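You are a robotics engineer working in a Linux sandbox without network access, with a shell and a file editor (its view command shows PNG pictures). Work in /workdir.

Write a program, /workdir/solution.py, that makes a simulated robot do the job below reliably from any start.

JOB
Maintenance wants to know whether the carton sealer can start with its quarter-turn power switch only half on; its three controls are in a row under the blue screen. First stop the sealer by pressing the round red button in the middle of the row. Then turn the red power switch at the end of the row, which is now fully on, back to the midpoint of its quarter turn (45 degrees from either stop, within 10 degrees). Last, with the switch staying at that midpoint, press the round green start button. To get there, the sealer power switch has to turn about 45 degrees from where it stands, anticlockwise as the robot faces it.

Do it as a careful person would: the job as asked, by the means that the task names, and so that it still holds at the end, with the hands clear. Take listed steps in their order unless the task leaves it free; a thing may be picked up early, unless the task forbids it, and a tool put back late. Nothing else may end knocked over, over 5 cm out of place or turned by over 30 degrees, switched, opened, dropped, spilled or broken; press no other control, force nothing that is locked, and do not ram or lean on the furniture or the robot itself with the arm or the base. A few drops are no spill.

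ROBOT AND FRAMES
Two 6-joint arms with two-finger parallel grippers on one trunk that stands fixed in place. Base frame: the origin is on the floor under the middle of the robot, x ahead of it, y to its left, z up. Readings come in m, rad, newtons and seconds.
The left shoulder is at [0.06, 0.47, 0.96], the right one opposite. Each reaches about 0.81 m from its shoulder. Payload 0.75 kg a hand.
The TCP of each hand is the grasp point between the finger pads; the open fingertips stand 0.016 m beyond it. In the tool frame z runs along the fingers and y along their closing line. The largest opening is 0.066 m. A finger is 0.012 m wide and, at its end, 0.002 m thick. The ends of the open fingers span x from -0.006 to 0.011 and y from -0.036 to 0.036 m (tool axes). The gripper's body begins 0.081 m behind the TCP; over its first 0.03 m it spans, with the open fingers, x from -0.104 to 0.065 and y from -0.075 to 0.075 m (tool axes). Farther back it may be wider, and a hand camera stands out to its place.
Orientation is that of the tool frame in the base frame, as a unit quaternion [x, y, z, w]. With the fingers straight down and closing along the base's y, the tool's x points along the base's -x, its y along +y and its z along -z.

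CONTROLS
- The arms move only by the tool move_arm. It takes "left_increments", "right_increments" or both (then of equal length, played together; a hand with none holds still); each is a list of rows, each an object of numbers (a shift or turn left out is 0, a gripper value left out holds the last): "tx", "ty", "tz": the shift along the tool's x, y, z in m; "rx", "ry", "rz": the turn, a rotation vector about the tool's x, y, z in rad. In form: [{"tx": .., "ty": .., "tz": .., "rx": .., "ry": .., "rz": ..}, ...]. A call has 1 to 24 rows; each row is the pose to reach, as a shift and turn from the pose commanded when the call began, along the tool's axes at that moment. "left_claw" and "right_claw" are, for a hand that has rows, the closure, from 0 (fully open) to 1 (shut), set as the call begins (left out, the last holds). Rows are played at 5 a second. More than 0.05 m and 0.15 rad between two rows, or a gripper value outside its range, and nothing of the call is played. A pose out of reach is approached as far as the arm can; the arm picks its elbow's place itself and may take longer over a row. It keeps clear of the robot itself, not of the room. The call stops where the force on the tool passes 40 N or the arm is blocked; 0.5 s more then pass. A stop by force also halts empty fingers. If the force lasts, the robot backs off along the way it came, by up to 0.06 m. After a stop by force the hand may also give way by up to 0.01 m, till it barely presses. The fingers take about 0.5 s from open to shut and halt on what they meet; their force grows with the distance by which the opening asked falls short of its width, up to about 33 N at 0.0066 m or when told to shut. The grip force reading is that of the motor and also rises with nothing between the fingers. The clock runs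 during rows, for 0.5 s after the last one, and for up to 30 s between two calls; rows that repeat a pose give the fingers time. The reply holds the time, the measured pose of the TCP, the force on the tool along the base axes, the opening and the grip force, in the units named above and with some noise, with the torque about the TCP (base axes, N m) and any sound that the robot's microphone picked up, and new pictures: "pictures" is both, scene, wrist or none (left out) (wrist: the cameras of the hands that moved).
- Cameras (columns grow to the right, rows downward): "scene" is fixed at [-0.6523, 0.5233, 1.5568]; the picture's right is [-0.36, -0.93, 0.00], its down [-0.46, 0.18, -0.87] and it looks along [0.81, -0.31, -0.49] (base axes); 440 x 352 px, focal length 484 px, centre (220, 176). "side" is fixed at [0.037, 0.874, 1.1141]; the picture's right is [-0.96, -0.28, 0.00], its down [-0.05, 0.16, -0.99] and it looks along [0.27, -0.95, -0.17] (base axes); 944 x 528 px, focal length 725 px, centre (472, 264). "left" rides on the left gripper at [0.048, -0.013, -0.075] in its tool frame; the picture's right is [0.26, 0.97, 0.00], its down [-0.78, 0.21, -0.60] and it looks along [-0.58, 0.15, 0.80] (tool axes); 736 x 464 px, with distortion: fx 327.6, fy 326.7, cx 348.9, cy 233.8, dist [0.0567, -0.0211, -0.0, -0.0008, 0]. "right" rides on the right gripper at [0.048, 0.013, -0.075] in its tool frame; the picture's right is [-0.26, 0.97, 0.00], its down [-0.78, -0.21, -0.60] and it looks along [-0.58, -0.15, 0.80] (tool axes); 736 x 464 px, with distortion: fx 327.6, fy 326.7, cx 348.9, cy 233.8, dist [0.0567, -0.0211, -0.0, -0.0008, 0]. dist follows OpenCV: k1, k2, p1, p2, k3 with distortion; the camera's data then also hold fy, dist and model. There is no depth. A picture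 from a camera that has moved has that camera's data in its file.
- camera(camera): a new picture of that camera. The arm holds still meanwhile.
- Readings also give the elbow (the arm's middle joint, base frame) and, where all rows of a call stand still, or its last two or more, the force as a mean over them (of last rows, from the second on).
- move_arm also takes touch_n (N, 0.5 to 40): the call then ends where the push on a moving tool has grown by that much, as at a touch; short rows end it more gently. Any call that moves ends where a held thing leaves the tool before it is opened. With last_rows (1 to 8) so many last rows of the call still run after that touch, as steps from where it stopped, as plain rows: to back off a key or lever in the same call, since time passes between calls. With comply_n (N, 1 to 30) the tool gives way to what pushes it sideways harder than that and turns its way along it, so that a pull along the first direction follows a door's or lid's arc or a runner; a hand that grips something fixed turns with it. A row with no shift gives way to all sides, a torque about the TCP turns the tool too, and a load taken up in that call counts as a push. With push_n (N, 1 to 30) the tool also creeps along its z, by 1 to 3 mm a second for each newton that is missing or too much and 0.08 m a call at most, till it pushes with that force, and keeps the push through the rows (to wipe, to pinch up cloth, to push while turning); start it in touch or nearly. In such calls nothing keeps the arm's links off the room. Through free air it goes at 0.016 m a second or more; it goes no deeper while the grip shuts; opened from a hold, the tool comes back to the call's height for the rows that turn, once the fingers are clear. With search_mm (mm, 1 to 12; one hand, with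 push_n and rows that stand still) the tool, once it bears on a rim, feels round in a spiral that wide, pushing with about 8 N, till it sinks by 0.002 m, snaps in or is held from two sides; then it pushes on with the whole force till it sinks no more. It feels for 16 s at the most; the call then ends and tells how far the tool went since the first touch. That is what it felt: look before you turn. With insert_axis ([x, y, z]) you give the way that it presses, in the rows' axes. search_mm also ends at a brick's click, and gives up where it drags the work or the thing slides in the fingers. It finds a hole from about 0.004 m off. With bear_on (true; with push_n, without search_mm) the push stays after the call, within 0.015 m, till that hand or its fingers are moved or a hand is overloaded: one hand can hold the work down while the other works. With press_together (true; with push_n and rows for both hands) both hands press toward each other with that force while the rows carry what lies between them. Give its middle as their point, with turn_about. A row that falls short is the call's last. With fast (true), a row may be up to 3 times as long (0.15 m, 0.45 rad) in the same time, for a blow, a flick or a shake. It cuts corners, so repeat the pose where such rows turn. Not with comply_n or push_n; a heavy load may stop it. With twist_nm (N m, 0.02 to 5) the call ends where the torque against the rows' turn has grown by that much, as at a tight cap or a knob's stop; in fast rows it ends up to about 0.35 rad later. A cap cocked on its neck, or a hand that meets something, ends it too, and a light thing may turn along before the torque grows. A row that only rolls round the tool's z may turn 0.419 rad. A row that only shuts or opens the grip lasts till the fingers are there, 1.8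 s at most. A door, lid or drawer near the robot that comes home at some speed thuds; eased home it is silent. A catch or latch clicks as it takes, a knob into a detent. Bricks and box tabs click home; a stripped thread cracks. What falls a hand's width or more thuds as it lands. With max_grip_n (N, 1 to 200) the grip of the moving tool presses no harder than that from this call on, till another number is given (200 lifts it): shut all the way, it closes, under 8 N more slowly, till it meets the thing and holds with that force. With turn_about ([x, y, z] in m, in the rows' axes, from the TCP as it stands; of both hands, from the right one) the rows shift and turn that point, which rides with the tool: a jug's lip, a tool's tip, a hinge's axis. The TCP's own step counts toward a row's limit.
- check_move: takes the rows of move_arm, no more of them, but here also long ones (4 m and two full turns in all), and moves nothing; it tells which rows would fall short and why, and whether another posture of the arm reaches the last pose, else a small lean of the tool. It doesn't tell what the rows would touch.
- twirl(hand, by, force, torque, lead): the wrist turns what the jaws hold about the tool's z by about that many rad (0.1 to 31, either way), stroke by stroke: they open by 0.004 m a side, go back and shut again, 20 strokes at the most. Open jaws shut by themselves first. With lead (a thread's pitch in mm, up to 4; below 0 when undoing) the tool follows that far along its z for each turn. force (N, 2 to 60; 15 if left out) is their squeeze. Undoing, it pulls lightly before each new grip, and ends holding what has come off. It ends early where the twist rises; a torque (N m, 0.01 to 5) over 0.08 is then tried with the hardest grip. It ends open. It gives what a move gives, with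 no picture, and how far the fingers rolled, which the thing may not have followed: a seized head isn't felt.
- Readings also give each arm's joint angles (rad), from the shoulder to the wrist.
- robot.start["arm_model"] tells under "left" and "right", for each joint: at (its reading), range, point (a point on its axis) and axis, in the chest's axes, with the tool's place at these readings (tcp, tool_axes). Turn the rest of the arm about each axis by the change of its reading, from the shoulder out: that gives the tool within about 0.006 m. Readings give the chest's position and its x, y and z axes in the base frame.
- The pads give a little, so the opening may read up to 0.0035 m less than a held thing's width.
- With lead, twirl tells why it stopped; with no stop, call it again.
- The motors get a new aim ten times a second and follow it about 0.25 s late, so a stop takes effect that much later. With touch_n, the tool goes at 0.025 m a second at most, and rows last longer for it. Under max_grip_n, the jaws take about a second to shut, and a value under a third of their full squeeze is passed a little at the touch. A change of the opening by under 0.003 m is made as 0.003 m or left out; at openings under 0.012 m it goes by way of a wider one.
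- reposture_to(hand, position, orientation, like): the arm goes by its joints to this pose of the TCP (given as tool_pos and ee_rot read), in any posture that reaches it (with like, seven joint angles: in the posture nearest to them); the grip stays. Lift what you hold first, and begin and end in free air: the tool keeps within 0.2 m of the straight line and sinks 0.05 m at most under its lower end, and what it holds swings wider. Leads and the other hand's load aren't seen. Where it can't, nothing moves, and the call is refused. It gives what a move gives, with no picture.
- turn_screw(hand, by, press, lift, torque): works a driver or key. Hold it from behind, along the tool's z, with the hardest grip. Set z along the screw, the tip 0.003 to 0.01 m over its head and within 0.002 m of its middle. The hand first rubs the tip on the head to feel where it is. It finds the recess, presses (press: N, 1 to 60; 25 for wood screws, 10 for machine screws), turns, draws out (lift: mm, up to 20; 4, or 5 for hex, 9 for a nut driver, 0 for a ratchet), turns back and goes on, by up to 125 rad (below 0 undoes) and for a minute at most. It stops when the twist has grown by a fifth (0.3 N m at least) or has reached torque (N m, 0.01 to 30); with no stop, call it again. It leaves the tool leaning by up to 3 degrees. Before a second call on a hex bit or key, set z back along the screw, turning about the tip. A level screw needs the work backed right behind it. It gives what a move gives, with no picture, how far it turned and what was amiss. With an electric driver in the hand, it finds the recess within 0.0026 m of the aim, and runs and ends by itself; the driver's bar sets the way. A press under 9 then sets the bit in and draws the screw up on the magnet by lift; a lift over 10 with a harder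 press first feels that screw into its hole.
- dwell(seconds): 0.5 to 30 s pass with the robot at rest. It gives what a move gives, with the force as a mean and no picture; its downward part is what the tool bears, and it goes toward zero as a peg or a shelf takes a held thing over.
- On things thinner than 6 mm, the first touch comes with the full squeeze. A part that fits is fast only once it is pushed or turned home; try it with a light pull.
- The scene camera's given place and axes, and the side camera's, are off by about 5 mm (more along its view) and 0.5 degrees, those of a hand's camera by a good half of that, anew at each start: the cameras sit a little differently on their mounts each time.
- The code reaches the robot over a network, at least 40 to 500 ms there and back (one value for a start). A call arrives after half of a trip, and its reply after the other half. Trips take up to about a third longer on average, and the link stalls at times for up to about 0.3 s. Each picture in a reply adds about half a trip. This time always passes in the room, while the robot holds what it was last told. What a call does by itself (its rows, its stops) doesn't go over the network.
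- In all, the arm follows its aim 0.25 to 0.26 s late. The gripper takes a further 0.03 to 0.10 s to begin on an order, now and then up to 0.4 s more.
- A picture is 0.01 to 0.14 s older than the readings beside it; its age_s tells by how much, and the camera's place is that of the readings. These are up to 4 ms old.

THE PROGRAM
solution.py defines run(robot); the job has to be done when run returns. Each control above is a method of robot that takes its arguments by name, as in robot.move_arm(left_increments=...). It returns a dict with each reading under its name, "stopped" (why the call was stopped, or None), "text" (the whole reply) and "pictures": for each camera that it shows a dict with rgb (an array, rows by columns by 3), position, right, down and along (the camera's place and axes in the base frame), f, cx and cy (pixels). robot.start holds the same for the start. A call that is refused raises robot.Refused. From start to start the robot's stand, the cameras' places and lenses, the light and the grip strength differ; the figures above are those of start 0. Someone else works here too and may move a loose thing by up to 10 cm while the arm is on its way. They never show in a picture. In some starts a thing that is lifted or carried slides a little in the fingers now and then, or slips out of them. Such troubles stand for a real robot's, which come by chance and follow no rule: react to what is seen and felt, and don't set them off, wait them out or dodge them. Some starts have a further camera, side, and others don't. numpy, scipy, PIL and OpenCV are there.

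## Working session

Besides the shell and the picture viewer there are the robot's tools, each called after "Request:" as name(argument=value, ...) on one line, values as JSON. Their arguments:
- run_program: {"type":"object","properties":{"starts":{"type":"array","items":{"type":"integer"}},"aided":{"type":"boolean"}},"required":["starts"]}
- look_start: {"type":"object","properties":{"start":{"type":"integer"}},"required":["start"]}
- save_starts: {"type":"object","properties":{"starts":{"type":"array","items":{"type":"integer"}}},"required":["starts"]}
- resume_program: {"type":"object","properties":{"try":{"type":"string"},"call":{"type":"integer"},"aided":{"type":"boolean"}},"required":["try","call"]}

Start 0 reads:
clock: 0.0
left_tool_pos: [0.2545, 0.3618, 1.0996]
left_ee_rot: [0.0, 1.0, 0.002, -0.003]
left_contact_force: [-0.6, 0.2, 0.7]
left_wrist_torque: [-0.03, -0.04, -0.02]
left_finger_gap: 0.0659
left_gripper_force: 0.1
left_joint angles: [0.508, -0.438, 0.0, 1.866, 0.0, 1.719, 0.508]
left_elbow: [-0.0041, 0.5059, 1.257]
right_tool_pos: [0.288, 0.0311, 0.9883]
right_ee_rot: [-0.001, 1.0, -0.006, -0.002]
right_contact_force: [-1.4, -3.3, -0.7]
right_wrist_torque: [0.04, -0.02, 0.0]
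right_finger_gap: 0.0659
right_gripper_force: 0.1
right_joint angles: [1.145, 0.827, 0.0, 0.511, -0.002, 1.815, 1.141]
right_elbow: [0.168, -0.232, 1.1191]
chest position: [0.0001, -0.0001, 0.9599]
chest axes: [[1.0, 0.0, 0.0], [0.0, 1.0, 0.0], [0.0, 0.0, 1.0]]
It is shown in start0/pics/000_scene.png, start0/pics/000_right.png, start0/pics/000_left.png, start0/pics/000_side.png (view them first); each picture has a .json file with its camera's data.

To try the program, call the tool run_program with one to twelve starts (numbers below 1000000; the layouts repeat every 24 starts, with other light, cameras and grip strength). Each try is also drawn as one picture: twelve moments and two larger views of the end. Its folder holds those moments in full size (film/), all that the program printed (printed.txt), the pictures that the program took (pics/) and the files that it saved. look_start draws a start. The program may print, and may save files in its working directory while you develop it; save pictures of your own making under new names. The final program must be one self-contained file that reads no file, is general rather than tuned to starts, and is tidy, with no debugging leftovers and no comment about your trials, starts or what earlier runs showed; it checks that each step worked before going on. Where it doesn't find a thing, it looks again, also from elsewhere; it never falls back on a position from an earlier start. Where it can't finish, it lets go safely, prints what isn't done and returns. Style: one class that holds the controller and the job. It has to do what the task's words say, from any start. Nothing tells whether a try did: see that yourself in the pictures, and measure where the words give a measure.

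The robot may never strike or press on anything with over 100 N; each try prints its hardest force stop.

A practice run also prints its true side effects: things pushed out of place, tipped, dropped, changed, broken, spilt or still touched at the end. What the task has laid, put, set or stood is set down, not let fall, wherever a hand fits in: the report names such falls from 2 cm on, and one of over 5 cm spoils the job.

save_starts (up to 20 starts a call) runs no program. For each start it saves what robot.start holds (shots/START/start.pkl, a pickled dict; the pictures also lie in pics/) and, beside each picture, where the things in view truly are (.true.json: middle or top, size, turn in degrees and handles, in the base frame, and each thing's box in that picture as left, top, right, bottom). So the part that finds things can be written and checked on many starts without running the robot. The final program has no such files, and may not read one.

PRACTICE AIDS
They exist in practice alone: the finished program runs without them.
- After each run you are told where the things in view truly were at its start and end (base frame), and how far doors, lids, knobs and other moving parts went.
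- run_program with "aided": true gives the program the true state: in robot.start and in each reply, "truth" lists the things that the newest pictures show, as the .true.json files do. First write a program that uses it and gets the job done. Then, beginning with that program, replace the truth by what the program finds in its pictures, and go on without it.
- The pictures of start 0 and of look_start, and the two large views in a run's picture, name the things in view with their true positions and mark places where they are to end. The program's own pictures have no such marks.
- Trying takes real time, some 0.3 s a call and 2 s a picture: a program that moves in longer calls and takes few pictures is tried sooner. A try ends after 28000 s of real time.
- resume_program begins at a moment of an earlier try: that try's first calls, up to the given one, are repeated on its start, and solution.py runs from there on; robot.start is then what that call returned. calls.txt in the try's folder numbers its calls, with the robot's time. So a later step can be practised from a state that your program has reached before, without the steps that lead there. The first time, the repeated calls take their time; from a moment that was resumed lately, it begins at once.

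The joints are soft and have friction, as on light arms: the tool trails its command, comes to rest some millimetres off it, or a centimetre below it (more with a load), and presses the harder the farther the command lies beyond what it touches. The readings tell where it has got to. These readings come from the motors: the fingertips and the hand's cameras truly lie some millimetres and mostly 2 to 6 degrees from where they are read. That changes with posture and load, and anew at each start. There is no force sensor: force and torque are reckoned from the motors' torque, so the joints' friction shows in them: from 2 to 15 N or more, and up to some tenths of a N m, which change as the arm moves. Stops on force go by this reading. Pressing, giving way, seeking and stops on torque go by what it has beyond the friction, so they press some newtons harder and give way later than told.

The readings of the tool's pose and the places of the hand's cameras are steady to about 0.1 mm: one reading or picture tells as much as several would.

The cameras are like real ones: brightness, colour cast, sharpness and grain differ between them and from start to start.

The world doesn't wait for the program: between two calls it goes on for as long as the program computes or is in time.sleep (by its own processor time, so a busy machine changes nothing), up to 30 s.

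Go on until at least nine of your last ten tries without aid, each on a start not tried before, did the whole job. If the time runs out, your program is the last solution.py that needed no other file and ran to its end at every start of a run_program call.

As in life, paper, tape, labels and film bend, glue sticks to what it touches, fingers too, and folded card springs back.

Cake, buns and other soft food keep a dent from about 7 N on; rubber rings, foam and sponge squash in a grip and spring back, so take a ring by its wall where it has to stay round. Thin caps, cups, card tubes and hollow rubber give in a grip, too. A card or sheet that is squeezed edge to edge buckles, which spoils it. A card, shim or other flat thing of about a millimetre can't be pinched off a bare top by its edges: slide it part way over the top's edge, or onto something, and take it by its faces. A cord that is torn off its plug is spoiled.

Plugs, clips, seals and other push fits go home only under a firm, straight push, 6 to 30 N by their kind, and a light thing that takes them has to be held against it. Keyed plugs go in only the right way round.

```bash
cd /workdir; ls -laR . | head -50; cat start0/pics/*.json
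```

```text
.:
total 16
drwxr-xr-x  4 agent agent 4096 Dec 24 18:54 .
drwxr-xr-x 22 root  root  4096 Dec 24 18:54 ..
drwxr-xr-x  2 agent agent 4096 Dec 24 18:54 pics
drwxr-xr-x  3 agent agent 4096 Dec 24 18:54 start0

./pics:
total 8
drwxr-xr-x 2 agent agent 4096 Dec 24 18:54 .
drwxr-xr-x 4 agent agent 4096 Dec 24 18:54 ..

./start0:
total 12
drwxr-xr-x 3 agent agent 4096 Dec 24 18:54 .
drwxr-xr-x 4 agent agent 4096 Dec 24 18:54 ..
drwxr-xr-x 2 agent agent 4096 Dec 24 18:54 pics

./start0/pics:
total 1608
drwxr-xr-x 2 agent agent   4096 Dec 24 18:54 .
drwxr-xr-x 3 agent agent   4096 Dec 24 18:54 ..
-rw-r--r-- 1 agent agent    275 Jan  1  1970 000_left.json
-rw-r--r-- 1 agent agent 454098 Jan  1  1970 000_left.png
-rw-r--r-- 1 agent agent    276 Jan  1  1970 000_right.json
-rw-r--r-- 1 agent agent 413690 Jan  1  1970 000_right.png
-rw-r--r-- 1 agent agent    199 Jan  1  1970 000_scene.json
-rw-r--r-- 1 agent agent 206514 Jan  1  1970 000_scene.png
-rw-r--r-- 1 agent agent    197 Jan  1  1970 000_side.json
-rw-r--r-- 1 agent agent 543107 Jan  1  1970 000_side.png
{"position": [0.2068, 0.3491, 1.1738], "right": [-0.2581, 0.9661, 0.0045], "down": [0.7778, 0.2051, 0.5941], "along": [0.5731, 0.1568, -0.8043], "f": 327.6, "cx": 348.9, "cy": 233.8, "fy": 326.7, "dist": [0.0567, -0.0211, -0.0, -0.0008, 0], "model": "radial", "age_s": 0.111}{"position": [0.2406, 0.045, 1.0629], "right": [0.2538, 0.9672, -0.0129], "down": [0.7782, -0.1962, 0.5966], "along": [0.5745, -0.1614, -0.8024], "f": 327.6, "cx": 348.9, "cy": 233.8, "fy": 326.7, "dist": [0.0567, -0.0211, -0.0, -0.0008, 0], "model": "radial", "age_s": 0.118}{"position": [-0.6523, 0.5233, 1.5568], "right": [-0.3597, -0.9331, 0.0], "down": [-0.4557, 0.1757, -0.8726], "along": [0.8142, -0.3139, -0.4884], "f": 483.6, "cx": 220.0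, "cy": 176.0, "age_s": 0.11}{"position": [0.037, 0.874, 1.1141], "right": [-0.9607, -0.2776, 0.0], "down": [-0.0476, 0.1648, -0.9852], "along": [0.2735, -0.9464, -0.1715], "f": 725.3, "cx": 472.0, "cy": 264.0, "age_s": 0.126}
```

View /workdir/start0/pics/000_scene.png

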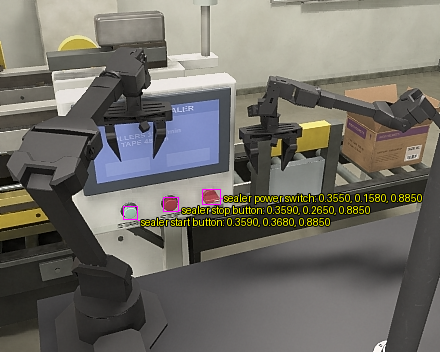

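View /workdir/start0/pics/000_right.png

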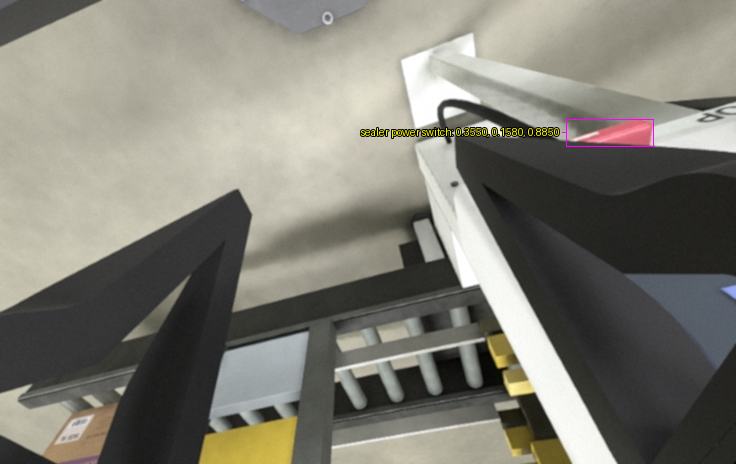

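View /workdir/start0/pics/000_left.png

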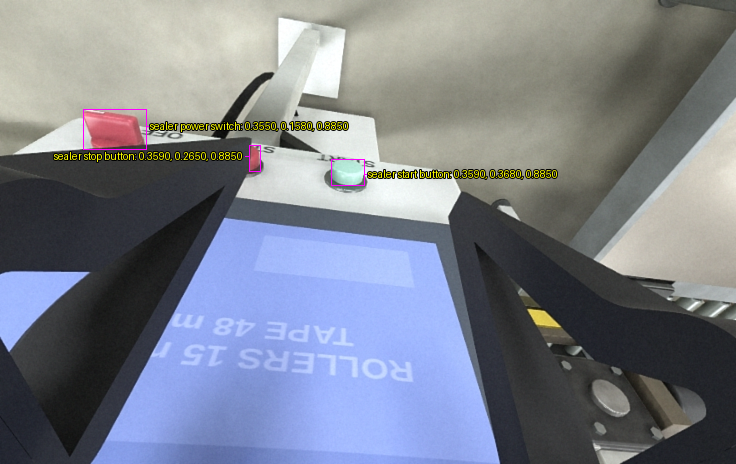

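View /workdir/start0/pics/000_side.png

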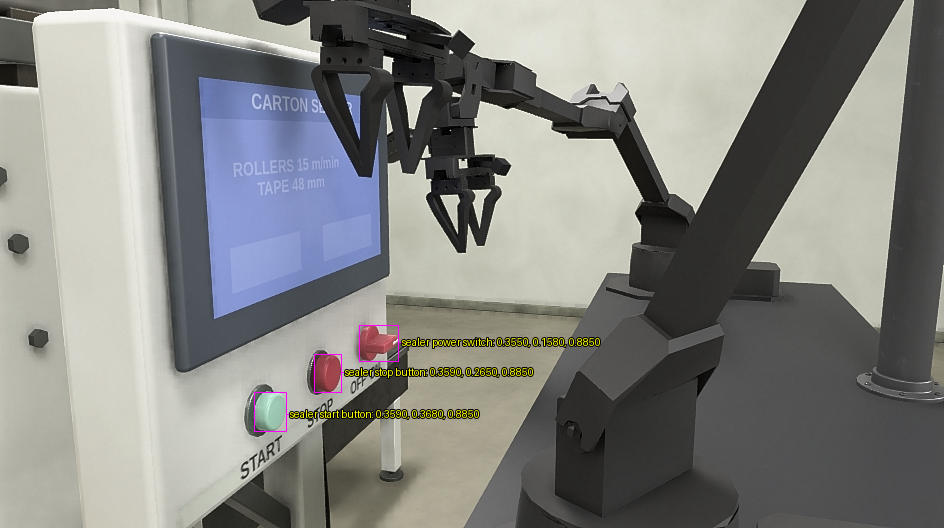

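Request:
save_starts(starts=[0,1,2,3,4,5,6,7,8,9,10,11,12,13,14,15,16,17,18,19])

```text
shots/0: start.pkl, pics/000_scene.true.json, pics/000_right.true.json, pics/000_left.true.json, pics/000_side.true.json
shots/1: start.pkl, pics/000_scene.true.json, pics/000_right.true.json, pics/000_left.true.json, pics/000_side.true.json
shots/2: start.pkl, pics/000_scene.true.json, pics/000_right.true.json, pics/000_left.true.json, pics/000_side.true.json
shots/3: start.pkl, pics/000_scene.true.json, pics/000_right.true.json, pics/000_left.true.json, pics/000_side.true.json
shots/4: start.pkl, pics/000_scene.true.json, pics/000_right.true.json, pics/000_left.true.json, pics/000_side.true.json
shots/5: start.pkl, pics/000_scene.true.json, pics/000_right.true.json, pics/000_left.true.json, pics/000_side.true.json
start 6: the simulator could not run this start; take another
shots/7: start.pkl, pics/000_scene.true.json, pics/000_right.true.json, pics/000_left.true.json, pics/000_side.true.json
shots/8: start.pkl, pics/000_scene.true.json, pics/000_right.true.json, pics/000_left.true.json, pics/000_side.true.json
shots/9: start.pkl, pics/000_scene.true.json, pics/000_right.true.json, pics/000_left.true.json, pics/000_side.true.json
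shots/10: start.pkl, pics/000_scene.true.json, pics/000_right.true.json, pics/000_left.true.json, pics/000_side.true.json
shots/11: start.pkl, pics/000_scene.true.json, pics/000_right.true.json, pics/000_left.true.json, pics/000_side.true.json
shots/12: start.pkl, pics/000_scene.true.json, pics/000_right.true.json, pics/000_left.true.json, pics/000_side.true.json
shots/13: start.pkl, pics/000_scene.true.json, pics/000_right.true.json, pics/000_left.true.json, pics/000_side.true.json
shots/14: start.pkl, pics/000_scene.true.json, pics/000_right.true.json, pics/000_left.true.json, pics/000_side.true.json
start 15: the simulator could not run this start; take another
shots/16: start.pkl, pics/000_scene.true.json, pics/000_right.true.json, pics/000_left.true.json, pics/000_side.true.json
shots/17: start.pkl, pics/000_scene.true.json, pics/000_right.true.json, pics/000_left.true.json, pics/000_side.true.json
shots/18: start.pkl, pics/000_scene.true.json, pics/000_right.true.json, pics/000_left.true.json, pics/000_side.true.json
shots/19: start.pkl, pics/000_scene.true.json, pics/000_right.true.json, pics/000_left.true.json, pics/000_side.true.json
```

Request:
save_starts(starts=[20,21,22,23,24,25,26,27,28,29,30,31,32,33,34,35,36,37,38,39])

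```text
shots/20: start.pkl, pics/000_scene.true.json, pics/000_right.true.json, pics/000_left.true.json, pics/000_side.true.json
shots/21: start.pkl, pics/000_scene.true.json, pics/000_right.true.json, pics/000_left.true.json, pics/000_side.true.json
shots/22: start.pkl, pics/000_scene.true.json, pics/000_right.true.json, pics/000_left.true.json, pics/000_side.true.json
shots/23: start.pkl, pics/000_scene.true.json, pics/000_right.true.json, pics/000_left.true.json, pics/000_side.true.json
shots/24: start.pkl, pics/000_scene.true.json, pics/000_right.true.json, pics/000_left.true.json, pics/000_side.true.json
shots/25: start.pkl, pics/000_scene.true.json, pics/000_right.true.json, pics/000_left.true.json, pics/000_side.true.json
shots/26: start.pkl, pics/000_scene.true.json, pics/000_right.true.json, pics/000_left.true.json, pics/000_side.true.json
shots/27: start.pkl, pics/000_scene.true.json, pics/000_right.true.json, pics/000_left.true.json, pics/000_side.true.json
shots/28: start.pkl, pics/000_scene.true.json, pics/000_right.true.json, pics/000_left.true.json, pics/000_side.true.json
shots/29: start.pkl, pics/000_scene.true.json, pics/000_right.true.json, pics/000_left.true.json, pics/000_side.true.json
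shots/30: start.pkl, pics/000_scene.true.json, pics/000_right.true.json, pics/000_left.true.json, pics/000_side.true.json
shots/31: start.pkl, pics/000_scene.true.json, pics/000_right.true.json, pics/000_left.true.json, pics/000_side.true.json
shots/32: start.pkl, pics/000_scene.true.json, pics/000_right.true.json, pics/000_left.true.json, pics/000_side.true.json
shots/33: start.pkl, pics/000_scene.true.json, pics/000_right.true.json, pics/000_left.true.json, pics/000_side.true.json
shots/34: start.pkl, pics/000_scene.true.json, pics/000_right.true.json, pics/000_left.true.json, pics/000_side.true.json
shots/35: start.pkl, pics/000_scene.true.json, pics/000_right.true.json, pics/000_left.true.json, pics/000_side.true.json
shots/36: start.pkl, pics/000_scene.true.json, pics/000_right.true.json, pics/000_left.true.json, pics/000_side.true.json
shots/37: start.pkl, pics/000_scene.true.json, pics/000_right.true.json, pics/000_left.true.json, pics/000_side.true.json
shots/38: start.pkl, pics/000_scene.true.json, pics/000_right.true.json, pics/000_left.true.json, pics/000_side.true.json
shots/39: start.pkl, pics/000_scene.true.json, pics/000_right.true.json, pics/000_left.true.json, pics/000_side.true.json
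```

```bash
cd /workdir; ls shots/1 shots/1/pics; cat shots/0/pics/000_side.true.json; echo; cat shots/1/pics/000_scene.true.json; python3 -c "
import pickle,numpy as np
np.set_printoptions(precision=4,suppress=True)
s=pickle.load(open('shots/0/start.pkl','rb'))
for k,v in s.items():
    if k=='pictures':
        for c,p in v.items(): print(c,{kk:(vv.shape if kk=='rgb' else vv) for kk,vv in p.items()})
    else: print(k,':',v)
"; nproc; free -g; python3 -c "import cv2,scipy,numpy,sys;print(cv2.__version__,scipy.__version__,numpy.__version__,sys.version)"; pip list 2>/dev/null
```

```text
shots/1:
pics
start.pkl

shots/1/pics:
000_left.json
000_left.png
000_left.true.json
000_right.json
000_right.png
000_right.true.json
000_scene.json
000_scene.png
000_scene.true.json
000_side.json
000_side.png
000_side.true.json
{"time_s": 0.0, "things": [{"name": "sealer stop button", "centre": [0.359, 0.265, 0.885], "handles": [[0.353, 0.265, 0.885]], "moves": "slides", "axis": [1.0, 0.0, 0.0], "now": -0.0, "shut_open": [0.0, 0.004], "box": [314, 354, 341, 392]}, {"name": "sealer power switch", "centre": [0.355, 0.158, 0.885], "handles": [[0.347, 0.158, 0.885]], "moves": "turns", "axis": [1.0, 0.0, 0.0], "pivot": [0.369, 0.158, 0.885], "now": 90.0, "shut_open": [0.0, 90.0], "box": [359, 325, 398, 361]}, {"name": "sealer start button", "centre": [0.359, 0.368, 0.885], "handles": [[0.353, 0.368, 0.885]], "moves": "slides", "axis": [1.0, 0.0, 0.0], "now": -0.0, "shut_open": [0.0, 0.004], "box": [254, 392, 286, 431]}]}
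{"time_s": 0.0, "things": [{"name": "sealer stop button", "centre": [0.309, 0.315, 0.885], "handles": [[0.303, 0.315, 0.885]], "moves": "slides", "axis": [1.0, 0.0, 0.0], "now": -0.0, "shut_open": [0.0, 0.004], "box": [135, 191, 145, 201]}, {"name": "sealer power switch", "centre": [0.305, 0.208, 0.885], "handles": [[0.297, 0.208, 0.885]], "moves": "turns", "axis": [1.0, 0.0, 0.0], "pivot": [0.319, 0.208, 0.885], "now": 90.0, "shut_open": [0.0, 90.0], "box": [161, 192, 173, 202]}, {"name": "sealer start button", "centre": [0.309, 0.418, 0.885], "handles": [[0.303, 0.418, 0.885]], "moves": "slides", "axis": [1.0, 0.0, 0.0], "now": -0.0, "shut_open": [0.0, 0.004], "box": [109, 190, 118, 199]}]}stopped : None
text : clock: 0.0
left_tool_pos: [0.2545, 0.3618, 1.0996]
left_ee_rot: [0.0, 1.0, 0.002, -0.003]
left_contact_force: [-0.6, 0.2, 0.7]
left_wrist_torque: [-0.03, -0.04, -0.02]
left_finger_gap: 0.0659
left_gripper_force: 0.1
left_joint angles: [0.508, -0.438, 0.0, 1.866, 0.0, 1.719, 0.508]
left_elbow: [-0.0041, 0.5059, 1.257]
right_tool_pos: [0.288, 0.0311, 0.9883]
right_ee_rot: [-0.001, 1.0, -0.006, -0.002]
right_contact_force: [-1.4, -3.3, -0.7]
right_wrist_torque: [0.04, -0.02, 0.0]
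right_finger_gap: 0.0659
right_gripper_force: 0.1
right_joint angles: [1.145, 0.827, 0.0, 0.511, -0.002, 1.815, 1.141]
right_elbow: [0.168, -0.232, 1.1191]
chest position: [0.0001, -0.0001, 0.9599]
chest axes: [[1.0, 0.0, 0.0], [0.0, 1.0, 0.0], [0.0, 0.0, 1.0]]
clock : 0.0
left_tool_pos : [0.2545, 0.3618, 1.0996]
left_ee_rot : [0.0, 1.0, 0.002, -0.003]
left_contact_force : [-0.6, 0.2, 0.7]
left_wrist_torque : [-0.03, -0.04, -0.02]
left_finger_gap : 0.0659
left_gripper_force : 0.1
left_joint angles : [0.508, -0.438, 0.0, 1.866, 0.0, 1.719, 0.508]
left_elbow : [-0.0041, 0.5059, 1.257]
right_tool_pos : [0.288, 0.0311, 0.9883]
right_ee_rot : [-0.001, 1.0, -0.006, -0.002]
right_contact_force : [-1.4, -3.3, -0.7]
right_wrist_torque : [0.04, -0.02, 0.0]
right_finger_gap : 0.0659
right_gripper_force : 0.1
right_joint angles : [1.145, 0.827, 0.0, 0.511, -0.002, 1.815, 1.141]
right_elbow : [0.168, -0.232, 1.1191]
chest position : [0.0001, -0.0001, 0.9599]
chest axes : [[1.0, 0.0, 0.0], [0.0, 1.0, 0.0], [0.0, 0.0, 1.0]]
scene {'position': array([-0.6523,  0.5233,  1.5568]), 'right': array([-0.3597, -0.9331,  0.    ]), 'down': array([-0.4557,  0.1757, -0.8726]), 'along': array([ 0.8142, -0.3139, -0.4884]), 'f': 483.6, 'cx': 220.0, 'cy': 176.0, 'age_s': 0.11, 'rgb': (352, 440, 3)}
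right {'position': array([0.2406, 0.045 , 1.0629]), 'right': array([ 0.2538,  0.9672, -0.0129]), 'down': array([ 0.7782, -0.1962,  0.5966]), 'along': array([ 0.5745, -0.1614, -0.8024]), 'f': 327.6, 'cx': 348.9, 'cy': 233.8, 'fy': 326.7, 'dist': array([ 0.0567, -0.0211, -0.    , -0.0008,  0.    ]), 'model': 'radial', 'age_s': 0.118, 'rgb': (464, 736, 3)}
left {'position': array([0.2068, 0.3491, 1.1738]), 'right': array([-0.2581,  0.9661,  0.0045]), 'down': array([0.7778, 0.2051, 0.5941]), 'along': array([ 0.5731,  0.1568, -0.8043]), 'f': 327.6, 'cx': 348.9, 'cy': 233.8, 'fy': 326.7, 'dist': array([ 0.0567, -0.0211, -0.    , -0.0008,  0.    ]), 'model': 'radial', 'age_s': 0.111, 'rgb': (464, 736, 3)}
side {'position': array([0.037 , 0.874 , 1.1141]), 'right': array([-0.9607, -0.2776,  0.    ]), 'down': array([-0.0476,  0.1648, -0.9852]), 'along': array([ 0.2735, -0.9464, -0.1715]), 'f': 725.3, 'cx': 472.0, 'cy': 264.0, 'age_s': 0.126, 'rgb': (528, 944, 3)}
arm_model : {'left': {'at': [0.50859, -0.4372, 0.00017, 1.86663, -0.00087, 1.7188, 0.50859], 'range': [[-3.05433, 3.05433], [-1.81514, 1.22173], [0.0, 0.0], [0.03491, 3.10669], [-3.05433, 3.05433], [-1.8326, 2.19911], [-3.05433, 3.05433]], 'point': [[0.06, 0.47, -0.048], [0.06, 0.47, 0.0], [0.06, 0.47, 0.0], [-0.0038, 0.5056, 0.297], [0.1691, 0.4092, 0.3252], [0.2556, 0.361, 0.3393], [0.255, 0.3614, 0.2345]], 'axis': [[0.0, 0.0, -1.0], [0.487, 0.8734, 0.0], [0.0, 0.0, 0.0], [0.487, 0.8734, 0.0], [-0.8647, 0.4821, -0.141], [0.4869, 0.8735, 0.0008], [0.0053, -0.0039, 1.0]], 'slides': [False, False, False, False, False, False, False], 'tcp': [0.2546, 0.3617, 0.1395], 'tool_axes': [[-1.0, -0.0008, 0.0045], [-0.0008, 1.0, 0.0039], [-0.0045, 0.0039, -1.0]]}, 'right': {'at': [1.14424, 0.82746, 0.0, 0.51191, -0.00105, 1.81497, 1.14214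], 'range': [[-3.05433, 3.05433], [-1.81514, 1.22173], [0.0, 0.0], [0.03491, 3.10669], [-3.05433, 3.05433], [-1.8326, 2.19911], [-3.05433, 3.05433]], 'point': [[0.06, -0.47, -0.0481], [0.06, -0.47, 0.0], [0.06, -0.47, 0.0], [0.1681, -0.2322, 0.1592], [0.2486, -0.055, 0.2051], [0.2889, 0.0336, 0.228], [0.2884, 0.0323, 0.1233]], 'axis': [[0.0, 0.0, 1.0], [-0.9104, 0.4138, 0.0], [0.0, 0.0, 0.0], [-0.9104, 0.4138, 0.0], [0.4027, 0.8861, 0.2294], [-0.9103, 0.414, -0.001], [-0.0044, -0.0121, -0.9999]], 'slides': [False, False, False, False, False, False, False], 'tcp': [0.2881, 0.0312, 0.0283], 'tool_axes': [[-1.0, -0.001, 0.0036], [-0.0011, 0.9999, -0.012], [-0.0036, -0.0121, -0.9999]]}}
2
               total        used        free      shared  buff/cache   available
Mem:               3           0           3           0           0           3
Swap:              0           0           0
4.12.0 1.16.1 2.3.5 3.13.15 (main, Aug  5 2026, 12:25:43) [GCC 15.3.0]
```

```bash
cd /workdir; cat > survey.py <<'E'
import pickle,numpy as np,json,glob,os
np.set_printoptions(precision=3,suppress=True,linewidth=200)
for i in range(40):
    if not os.path.exists(f'shots/{i}'): continue
    s=pickle.load(open(f'shots/{i}/start.pkl','rb'))
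    th={}
    for f in glob.glob(f'shots/{i}/pics/*.true.json'):
        for t in json.load(open(f))['things']: th[t['name']]=t
    print(i,list(s['pictures']),[(k[7:12],t['centre'],t['axis'],t['now']) for k,t in sorted(th.items())], s['left_tool_pos'],s['right_tool_pos'],s['left_ee_rot'],s['chest position'], s['pictures']['scene']['position'],s['pictures']['scene']['f'])
E
python3 survey.py
cat > mont.py <<'E'
import pickle,numpy as np,cv2,os,sys
for cam,sc,n in (('scene',1,4),('side',.45,4),('left',.55,4),('right',.55,4)):
    ims=[]
    for i in range(24):
        if not os.path.exists(f'shots/{i}'): continue
        s=pickle.load(open(f'shots/{i}/start.pkl','rb'))
        if cam not in s['pictures']: continue
        im=cv2.resize(s['pictures'][cam]['rgb'][:,:,::-1].copy(),None,fx=sc,fy=sc,interpolation=cv2.INTER_AREA)
        cv2.putText(im,str(i),(5,20),0,.7,(0,255,255),2)
        ims.append(im)
    while len(ims)%n: ims.append(ims[0]*0)
    cv2.imwrite(f'm_{cam}.png',np.vstack([np.hstack(ims[k:k+n]) for k in range(0,len(ims),n)]))
E
python3 mont.py
```

```text
0 ['scene', 'right', 'left', 'side'] [('power', [0.355, 0.158, 0.885], [1.0, 0.0, 0.0], 90.0), ('start', [0.359, 0.368, 0.885], [1.0, 0.0, 0.0], -0.0), ('stop ', [0.359, 0.265, 0.885], [1.0, 0.0, 0.0], -0.0)] [0.2545, 0.3618, 1.0996] [0.288, 0.0311, 0.9883] [0.0, 1.0, 0.002, -0.003] [0.0001, -0.0001, 0.9599] [-0.652  0.523  1.557] 483.6
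1 ['scene', 'right', 'left', 'side'] [('power', [0.305, 0.208, 0.885], [1.0, 0.0, 0.0], 90.0), ('start', [0.309, 0.418, 0.885], [1.0, 0.0, 0.0], -0.0), ('stop ', [0.309, 0.315, 0.885], [1.0, 0.0, 0.0], -0.0)] [0.2669, 0.3215, 1.0998] [0.3962, -0.4693, 1.0371] [0.003, 1.0, 0.003, -0.003] [-0.0001, -0.0002, 0.96] [-1.223 -0.167  1.871] 483.6
2 ['scene', 'right', 'left', 'side'] [('power', [0.398, -0.104, 0.885], [0.71, -0.71, 0.0], 90.0), ('start', [0.549, 0.041, 0.885], [0.71, -0.71, 0.0], -0.0), ('stop ', [0.477, -0.031, 0.885], [0.71, -0.71, 0.0], -0.0)] [0.3521, 0.2255, 1.0514] [0.2658, -0.1168, 1.1208] [0.002, 1.0, 0.004, -0.004] [-0.0002, -0.0001, 0.9601] [0.686 0.495 1.385] 483.6
3 ['scene', 'right', 'left', 'side'] [('power', [0.355, 0.158, 0.885], [1.0, 0.0, 0.0], 90.0), ('start', [0.359, 0.368, 0.885], [1.0, 0.0, 0.0], -0.0), ('stop ', [0.359, 0.265, 0.885], [1.0, 0.0, 0.0], -0.0)] [0.2923, 0.4049, 1.1139] [0.2893, 0.0062, 0.9879] [-0.003, 1.0, 0.001, -0.003] [0.0, -0.0, 0.9599] [-0.312  0.475  1.411] 483.6
4 ['scene', 'right', 'left', 'side'] [('power', [0.305, 0.208, 0.885], [1.0, 0.0, 0.0], 90.0), ('start', [0.309, 0.418, 0.885], [1.0, 0.0, 0.0], -0.0), ('stop ', [0.309, 0.315, 0.885], [1.0, 0.0, 0.0], -0.0)] [0.1792, 0.4045, 1.0738] [0.2876, 0.0313, 0.9881] [0.011, 0.999, -0.01, -0.04] [-0.0006, -0.0002, 0.9598] [-0.347  0.344  1.502] 483.6
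5 ['scene', 'right', 'left', 'side'] [('power', [0.405, -0.042, 0.885], [1.0, 0.0, 0.0], 90.0), ('start', [0.409, 0.168, 0.885], [1.0, 0.0, 0.0], -0.0), ('stop ', [0.409, 0.065, 0.885], [1.0, 0.0, 0.0], -0.0)] [0.3795, 0.3502, 1.0744] [0.307, -0.046, 1.083] [0.001, 1.0, 0.002, -0.003] [0.0001, 0.0001, 0.9601] [-0.212  0.393  1.526] 483.6
7 ['scene', 'right', 'left', 'side'] [('power', [0.305, 0.208, 0.885], [1.0, 0.0, 0.0], 90.0), ('start', [0.309, 0.418, 0.885], [1.0, 0.0, 0.0], -0.0), ('stop ', [0.309, 0.315, 0.885], [1.0, 0.0, 0.0], -0.0)] [0.1806, 0.2273, 1.0463] [0.396, -0.47, 1.0368] [0.001, 1.0, 0.004, -0.003] [0.0, -0.0, 0.9601] [-0.481  0.195  1.587] 483.6
8 ['scene', 'right', 'left', 'side'] [('power', [0.405, -0.042, 0.885], [1.0, 0.0, 0.0], 90.0), ('start', [0.409, 0.168, 0.885], [1.0, 0.0, 0.0], -0.0), ('stop ', [0.409, 0.065, 0.885], [1.0, 0.0, 0.0], -0.0)] [0.3312, 0.2975, 1.0967] [0.285, -0.0517, 1.052] [-0.002, 1.0, 0.003, -0.004] [-0.0, -0.0001, 0.9599] [-0.089  0.392  1.579] 483.6
9 ['scene', 'right', 'left', 'side'] [('power', [0.355, 0.158, 0.885], [1.0, 0.0, 0.0], 90.0), ('start', [0.359, 0.368, 0.885], [1.0, 0.0, 0.0], -0.0), ('stop ', [0.359, 0.265, 0.885], [1.0, 0.0, 0.0], -0.0)] [0.2386, 0.2628, 1.0284] [0.2889, 0.0154, 0.9883] [0.001, 1.0, 0.004, -0.002] [-0.0, 0.0001, 0.9599] [-0.414  0.207  1.383] 483.6
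10 ['scene', 'right', 'left', 'side'] [('power', [0.305, 0.208, 0.885], [1.0, 0.0, 0.0], 90.0), ('start', [0.309, 0.418, 0.885], [1.0, 0.0, 0.0], -0.0), ('stop ', [0.309, 0.315, 0.885], [1.0, 0.0, 0.0], -0.0)] [0.2425, 0.3408, 1.0938] [0.396, -0.4697, 1.037] [-0.001, 1.0, 0.001, -0.004] [0.0, -0.0, 0.96] [-0.47   0.091  1.629] 376.6
11 ['scene', 'right', 'left', 'side'] [('power', [0.398, -0.104, 0.885], [0.71, -0.71, 0.0], 90.0), ('start', [0.549, 0.041, 0.885], [0.71, -0.71, 0.0], -0.0), ('stop ', [0.477, -0.031, 0.885], [0.71, -0.71, 0.0], -0.0)] [0.315, 0.1612, 1.0488] [0.3443, -0.6934, 0.995] [0.001, 1.0, 0.004, -0.003] [0.0001, 0.0001, 0.9599] [0.856 0.695 1.724] 483.6
12 ['scene', 'right', 'left', 'side'] [('power', [0.355, 0.158, 0.885], [1.0, 0.0, 0.0], 90.0), ('start', [0.359, 0.368, 0.885], [1.0, 0.0, 0.0], -0.0), ('stop ', [0.359, 0.265, 0.885], [1.0, 0.0, 0.0], -0.0)] [0.2253, 0.2743, 1.0584] [0.3959, -0.4711, 1.0364] [0.0, 1.0, 0.003, -0.002] [0.0001, 0.0002, 0.96] [-0.53   0.041  1.506] 401.4
13 ['scene', 'right', 'left', 'side'] [('power', [0.305, 0.208, 0.885], [1.0, 0.0, 0.0], 90.0), ('start', [0.309, 0.418, 0.885], [1.0, 0.0, 0.0], -0.0), ('stop ', [0.309, 0.315, 0.885], [1.0, 0.0, 0.0], -0.0)] [0.1869, 0.2229, 1.0354] [0.2878, 0.0326, 0.9886] [0.0, 1.0, 0.006, -0.004] [0.0001, -0.0001, 0.96] [-0.43   0.295  1.409] 483.6
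14 ['scene', 'right', 'left', 'side'] [('power', [0.405, -0.042, 0.885], [1.0, 0.0, 0.0], 90.0), ('start', [0.409, 0.168, 0.885], [1.0, 0.0, 0.0], -0.0), ('stop ', [0.409, 0.065, 0.885], [1.0, 0.0, 0.0], -0.0)] [0.2893, 0.2045, 1.106] [0.2881, -0.0217, 0.9891] [0.001, 1.0, 0.004, -0.003] [-0.0001, -0.0001, 0.9599] [0.302 0.581 1.46 ] 483.6
16 ['scene', 'right', 'left', 'side'] [('power', [0.398, -0.104, 0.885], [0.71, -0.71, 0.0], 90.0), ('start', [0.549, 0.041, 0.885], [0.71, -0.71, 0.0], -0.0), ('stop ', [0.477, -0.031, 0.885], [0.71, -0.71, 0.0], -0.0)] [0.3542, 0.2233, 1.0687] [0.2695, -0.1065, 1.1157] [0.0, 1.0, 0.004, -0.004] [-0.0, -0.0, 0.96] [0.624 0.303 1.589] 476.9
17 ['scene', 'right', 'left', 'side'] [('power', [0.305, 0.208, 0.885], [1.0, 0.0, 0.0], 90.0), ('start', [0.309, 0.418, 0.885], [1.0, 0.0, 0.0], -0.0), ('stop ', [0.309, 0.315, 0.885], [1.0, 0.0, 0.0], -0.0)] [0.2419, 0.2576, 1.1056] [0.2895, 0.0091, 0.9881] [0.0, 1.0, 0.005, -0.003] [0.0002, -0.0001, 0.9598] [-0.321  0.382  1.52 ] 483.6
18 ['scene', 'right', 'left', 'side'] [('power', [0.405, -0.042, 0.885], [1.0, 0.0, 0.0], 90.0), ('start', [0.409, 0.168, 0.885], [1.0, 0.0, 0.0], -0.0), ('stop ', [0.409, 0.065, 0.885], [1.0, 0.0, 0.0], -0.0)] [0.3614, 0.3329, 1.1022] [0.2869, -0.0424, 1.0448] [0.0, 1.0, 0.003, -0.003] [-0.0001, -0.0, 0.96] [-0.354  0.615  1.764] 483.6
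19 ['scene', 'right', 'left', 'side'] [('power', [0.405, -0.042, 0.885], [1.0, 0.0, 0.0], 90.0), ('start', [0.409, 0.168, 0.885], [1.0, 0.0, 0.0], -0.0), ('stop ', [0.409, 0.065, 0.885], [1.0, 0.0, 0.0], -0.0)] [0.3249, 0.2651, 1.0965] [0.2816, -0.0666, 1.0945] [-0.003, 1.0, 0.003, -0.002] [-0.0001, -0.0001, 0.9601] [-0.085  0.45   1.525] 483.6
20 ['scene', 'right', 'left', 'side'] [('power', [0.398, -0.104, 0.885], [0.71, -0.71, 0.0], 90.0), ('start', [0.549, 0.041, 0.885], [0.71, -0.71, 0.0], -0.0), ('stop ', [0.477, -0.031, 0.885], [0.71, -0.71, 0.0], -0.0)] [0.3173, 0.1577, 1.0333] [0.2754, -0.0912, 1.0671] [0.0, 1.0, 0.004, -0.004] [-0.0001, 0.0002, 0.96] [0.372 0.583 1.444] 483.6
21 ['scene', 'right', 'left', 'side'] [('power', [0.398, -0.104, 0.885], [0.71, -0.71, 0.0], 90.0), ('start', [0.549, 0.042, 0.885], [0.71, -0.71, 0.0], -0.0), ('stop ', [0.477, -0.031, 0.885], [0.71, -0.71, 0.0], -0.0)] [0.3498, 0.2293, 1.0551] [0.5203, -0.4346, 1.1686] [0.001, 1.0, 0.004, -0.004] [0.0002, -0.0002, 0.9599] [0.671 0.383 1.631] 450.5
22 ['scene', 'right', 'left', 'side'] [('power', [0.405, -0.042, 0.885], [1.0, 0.0, 0.0], 90.0), ('start', [0.409, 0.168, 0.885], [1.0, 0.0, 0.0], -0.0), ('stop ', [0.409, 0.065, 0.885], [1.0, 0.0, 0.0], -0.0)] [0.2899, 0.2041, 1.0712] [0.2886, -0.0325, 1.0633] [0.001, 1.0, 0.004, -0.003] [-0.0, -0.0001, 0.96] [-0.158  0.398  1.481] 483.6
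23 ['scene', 'right', 'left', 'side'] [('power', [0.398, -0.104, 0.885], [0.71, -0.71, 0.0], 90.0), ('start', [0.549, 0.042, 0.885], [0.71, -0.71, 0.0], -0.0), ('stop ', [0.477, -0.031, 0.885], [0.71, -0.71, 0.0], -0.0)] [0.3128, 0.1674, 1.0448] [0.2803, -0.0764, 1.0945] [-0.001, 1.0, 0.004, -0.003] [0.0, -0.0002, 0.9598] [0.607 0.545 1.389] 483.6
24 ['scene', 'right', 'left', 'side'] [('power', [0.355, 0.158, 0.885], [1.0, 0.0, 0.0], 90.0), ('start', [0.359, 0.368, 0.885], [1.0, 0.0, 0.0], -0.0), ('stop ', [0.359, 0.265, 0.885], [1.0, 0.0, 0.0], -0.0)] [0.2621, 0.3916, 1.1204] [0.2884, 0.0293, 0.988] [0.0, 1.0, 0.0, -0.004] [0.0, -0.0, 0.96] [-0.256  0.382  1.524] 483.6
25 ['scene', 'right', 'left', 'side'] [('power', [0.305, 0.208, 0.885], [1.0, 0.0, 0.0], 90.0), ('start', [0.309, 0.418, 0.885], [1.0, 0.0, 0.0], -0.0), ('stop ', [0.309, 0.315, 0.885], [1.0, 0.0, 0.0], -0.0)] [0.1974, 0.2133, 1.0745] [0.3541, 0.0041, 0.9885] [0.001, 1.0, 0.005, -0.002] [-0.0, 0.0003, 0.96] [0.007 0.856 1.839] 483.6
26 ['scene', 'right', 'left', 'side'] [('power', [0.398, -0.104, 0.885], [0.71, -0.71, 0.0], 90.0), ('start', [0.549, 0.042, 0.885], [0.71, -0.71, 0.0], -0.0), ('stop ', [0.477, -0.031, 0.885], [0.71, -0.71, 0.0], -0.0)] [0.3522, 0.2253, 1.0601] [0.3453, -0.6949, 1.0169] [0.001, 1.0, 0.004, -0.003] [0.0, 0.0001, 0.9599] [0.552 0.412 1.645] 483.6
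27 ['scene', 'right', 'left', 'side'] [('power', [0.355, 0.158, 0.885], [1.0, 0.0, 0.0], 90.0), ('start', [0.359, 0.368, 0.885], [1.0, 0.0, 0.0], -0.0), ('stop ', [0.359, 0.265, 0.885], [1.0, 0.0, 0.0], -0.0)] [0.2478, 0.3367, 1.1159] [0.2895, 0.0132, 0.9879] [0.001, 1.0, 0.002, -0.003] [-0.0001, 0.0, 0.9601] [-0.248  0.243  1.57 ] 483.6
28 ['scene', 'right', 'left', 'side'] [('power', [0.305, 0.208, 0.885], [1.0, 0.0, 0.0], 90.0), ('start', [0.309, 0.418, 0.885], [1.0, 0.0, 0.0], -0.0), ('stop ', [0.309, 0.315, 0.885], [1.0, 0.0, 0.0], -0.0)] [0.1768, 0.3831, 1.0526] [0.3963, -0.4701, 1.0361] [0.002, 0.998, 0.033, -0.05] [-0.0004, -0.0001, 0.96] [-1.183 -0.102  1.941] 483.6
29 ['scene', 'right', 'left', 'side'] [('power', [0.405, -0.042, 0.885], [1.0, 0.0, 0.0], 90.0), ('start', [0.409, 0.168, 0.885], [1.0, 0.0, 0.0], -0.0), ('stop ', [0.409, 0.065, 0.885], [1.0, 0.0, 0.0], -0.0)] [0.436, 0.3804, 1.0582] [0.2877, -0.0364, 1.0795] [0.001, 1.0, 0.002, -0.005] [-0.0001, 0.0, 0.9601] [-0.27   0.569  1.384] 483.6
30 ['scene', 'right', 'left', 'side'] [('power', [0.355, 0.158, 0.885], [1.0, 0.0, 0.0], 90.0), ('start', [0.359, 0.368, 0.885], [1.0, 0.0, 0.0], -0.0), ('stop ', [0.359, 0.265, 0.885], [1.0, 0.0, 0.0], -0.0)] [0.312, 0.4711, 1.113] [0.2876, 0.0288, 0.9871] [-0.001, 1.0, 0.001, -0.003] [-0.0, 0.0001, 0.9601] [-0.444  0.368  1.86 ] 483.6
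31 ['scene', 'right', 'left', 'side'] [('power', [0.305, 0.208, 0.885], [1.0, 0.0, 0.0], 90.0), ('start', [0.309, 0.418, 0.885], [1.0, 0.0, 0.0], -0.0), ('stop ', [0.309, 0.315, 0.885], [1.0, 0.0, 0.0], -0.0)] [0.1744, 0.8137, 1.0211] [0.3961, -0.4698, 1.0372] [0.0, 1.0, 0.0, -0.001] [0.0, -0.0, 0.9599] [-0.687  0.15   1.67 ] 316.9
32 ['scene', 'right', 'left', 'side'] [('power', [0.405, -0.042, 0.885], [1.0, 0.0, 0.0], 90.0), ('start', [0.409, 0.168, 0.885], [1.0, 0.0, 0.0], -0.0), ('stop ', [0.409, 0.065, 0.885], [1.0, 0.0, 0.0], -0.0)] [0.4523, 0.3955, 1.0129] [0.2875, -0.023, 1.0155] [0.001, 1.0, 0.002, -0.007] [-0.0001, -0.0, 0.9599] [-0.233  0.5    1.5  ] 483.6
33 ['scene', 'right', 'left', 'side'] [('power', [0.355, 0.158, 0.885], [1.0, 0.0, 0.0], 90.0), ('start', [0.359, 0.368, 0.885], [1.0, 0.0, 0.0], -0.0), ('stop ', [0.359, 0.265, 0.885], [1.0, 0.0, 0.0], -0.0)] [0.2635, 0.3193, 1.0983] [0.3963, -0.4693, 1.0368] [0.01, 1.0, -0.001, -0.005] [-0.0001, -0.0001, 0.9601] [-0.382  0.447  1.466] 483.6
34 ['scene', 'right', 'left', 'side'] [('power', [0.305, 0.208, 0.885], [1.0, 0.0, 0.0], 90.0), ('start', [0.309, 0.418, 0.885], [1.0, 0.0, 0.0], -0.0), ('stop ', [0.309, 0.315, 0.885], [1.0, 0.0, 0.0], -0.0)] [0.2494, 0.3352, 1.12] [0.3535, -0.0003, 0.9882] [-0.001, 1.0, 0.004, -0.005] [-0.0, 0.0001, 0.9601] [-0.715  0.355  1.554] 483.6
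35 ['scene', 'right', 'left', 'side'] [('power', [0.398, -0.104, 0.885], [0.71, -0.71, 0.0], 90.0), ('start', [0.549, 0.042, 0.885], [0.71, -0.71, 0.0], -0.0), ('stop ', [0.477, -0.031, 0.885], [0.71, -0.71, 0.0], -0.0)] [0.3217, 0.1475, 1.0145] [0.4256, -0.7571, 0.9944] [0.001, 1.0, 0.004, -0.003] [-0.0001, -0.0001, 0.9599] [0.665 0.556 1.993] 483.6
36 ['scene', 'right', 'left', 'side'] [('power', [0.355, 0.158, 0.885], [1.0, 0.0, 0.0], 90.0), ('start', [0.359, 0.368, 0.885], [1.0, 0.0, 0.0], -0.0), ('stop ', [0.359, 0.265, 0.885], [1.0, 0.0, 0.0], -0.0)] [0.2375, 0.3448, 1.0434] [0.3538, 0.0047, 0.987] [0.001, 1.0, 0.002, -0.002] [-0.0001, 0.0001, 0.9602] [-0.656  0.479  1.576] 483.6
37 ['scene', 'right', 'left', 'side'] [('power', [0.305, 0.208, 0.885], [1.0, 0.0, 0.0], 90.0), ('start', [0.309, 0.418, 0.885], [1.0, 0.0, 0.0], -0.0), ('stop ', [0.309, 0.315, 0.885], [1.0, 0.0, 0.0], -0.0)] [0.1751, 0.8138, 1.0519] [0.3966, -0.4707, 1.0377] [-0.001, 1.0, 0.0, 0.0] [-0.0, -0.0, 0.96] [0.13  0.974 1.782] 483.6
38 ['scene', 'right', 'left', 'side'] [('power', [0.405, -0.042, 0.885], [1.0, 0.0, 0.0], 90.0), ('start', [0.409, 0.168, 0.885], [1.0, 0.0, 0.0], -0.0), ('stop ', [0.409, 0.065, 0.885], [1.0, 0.0, 0.0], -0.0)] [0.2856, 0.2092, 1.0533] [0.2828, -0.0635, 1.0559] [0.001, 1.0, 0.003, -0.004] [0.0, -0.0002, 0.96] [-0.287  0.386  1.351] 483.6
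39 ['scene', 'right', 'left', 'side'] [('power', [0.305, 0.208, 0.885], [1.0, 0.0, 0.0], 90.0), ('start', [0.309, 0.418, 0.885], [1.0, 0.0, 0.0], -0.0), ('stop ', [0.309, 0.315, 0.885], [1.0, 0.0, 0.0], -0.0)] [0.1857, 0.2242, 1.0898] [0.2882, 0.0294, 0.9874] [0.0, 1.0, 0.005, -0.003] [0.0001, -0.0001, 0.9599] [-0.307  0.189  1.555] 483.6
```

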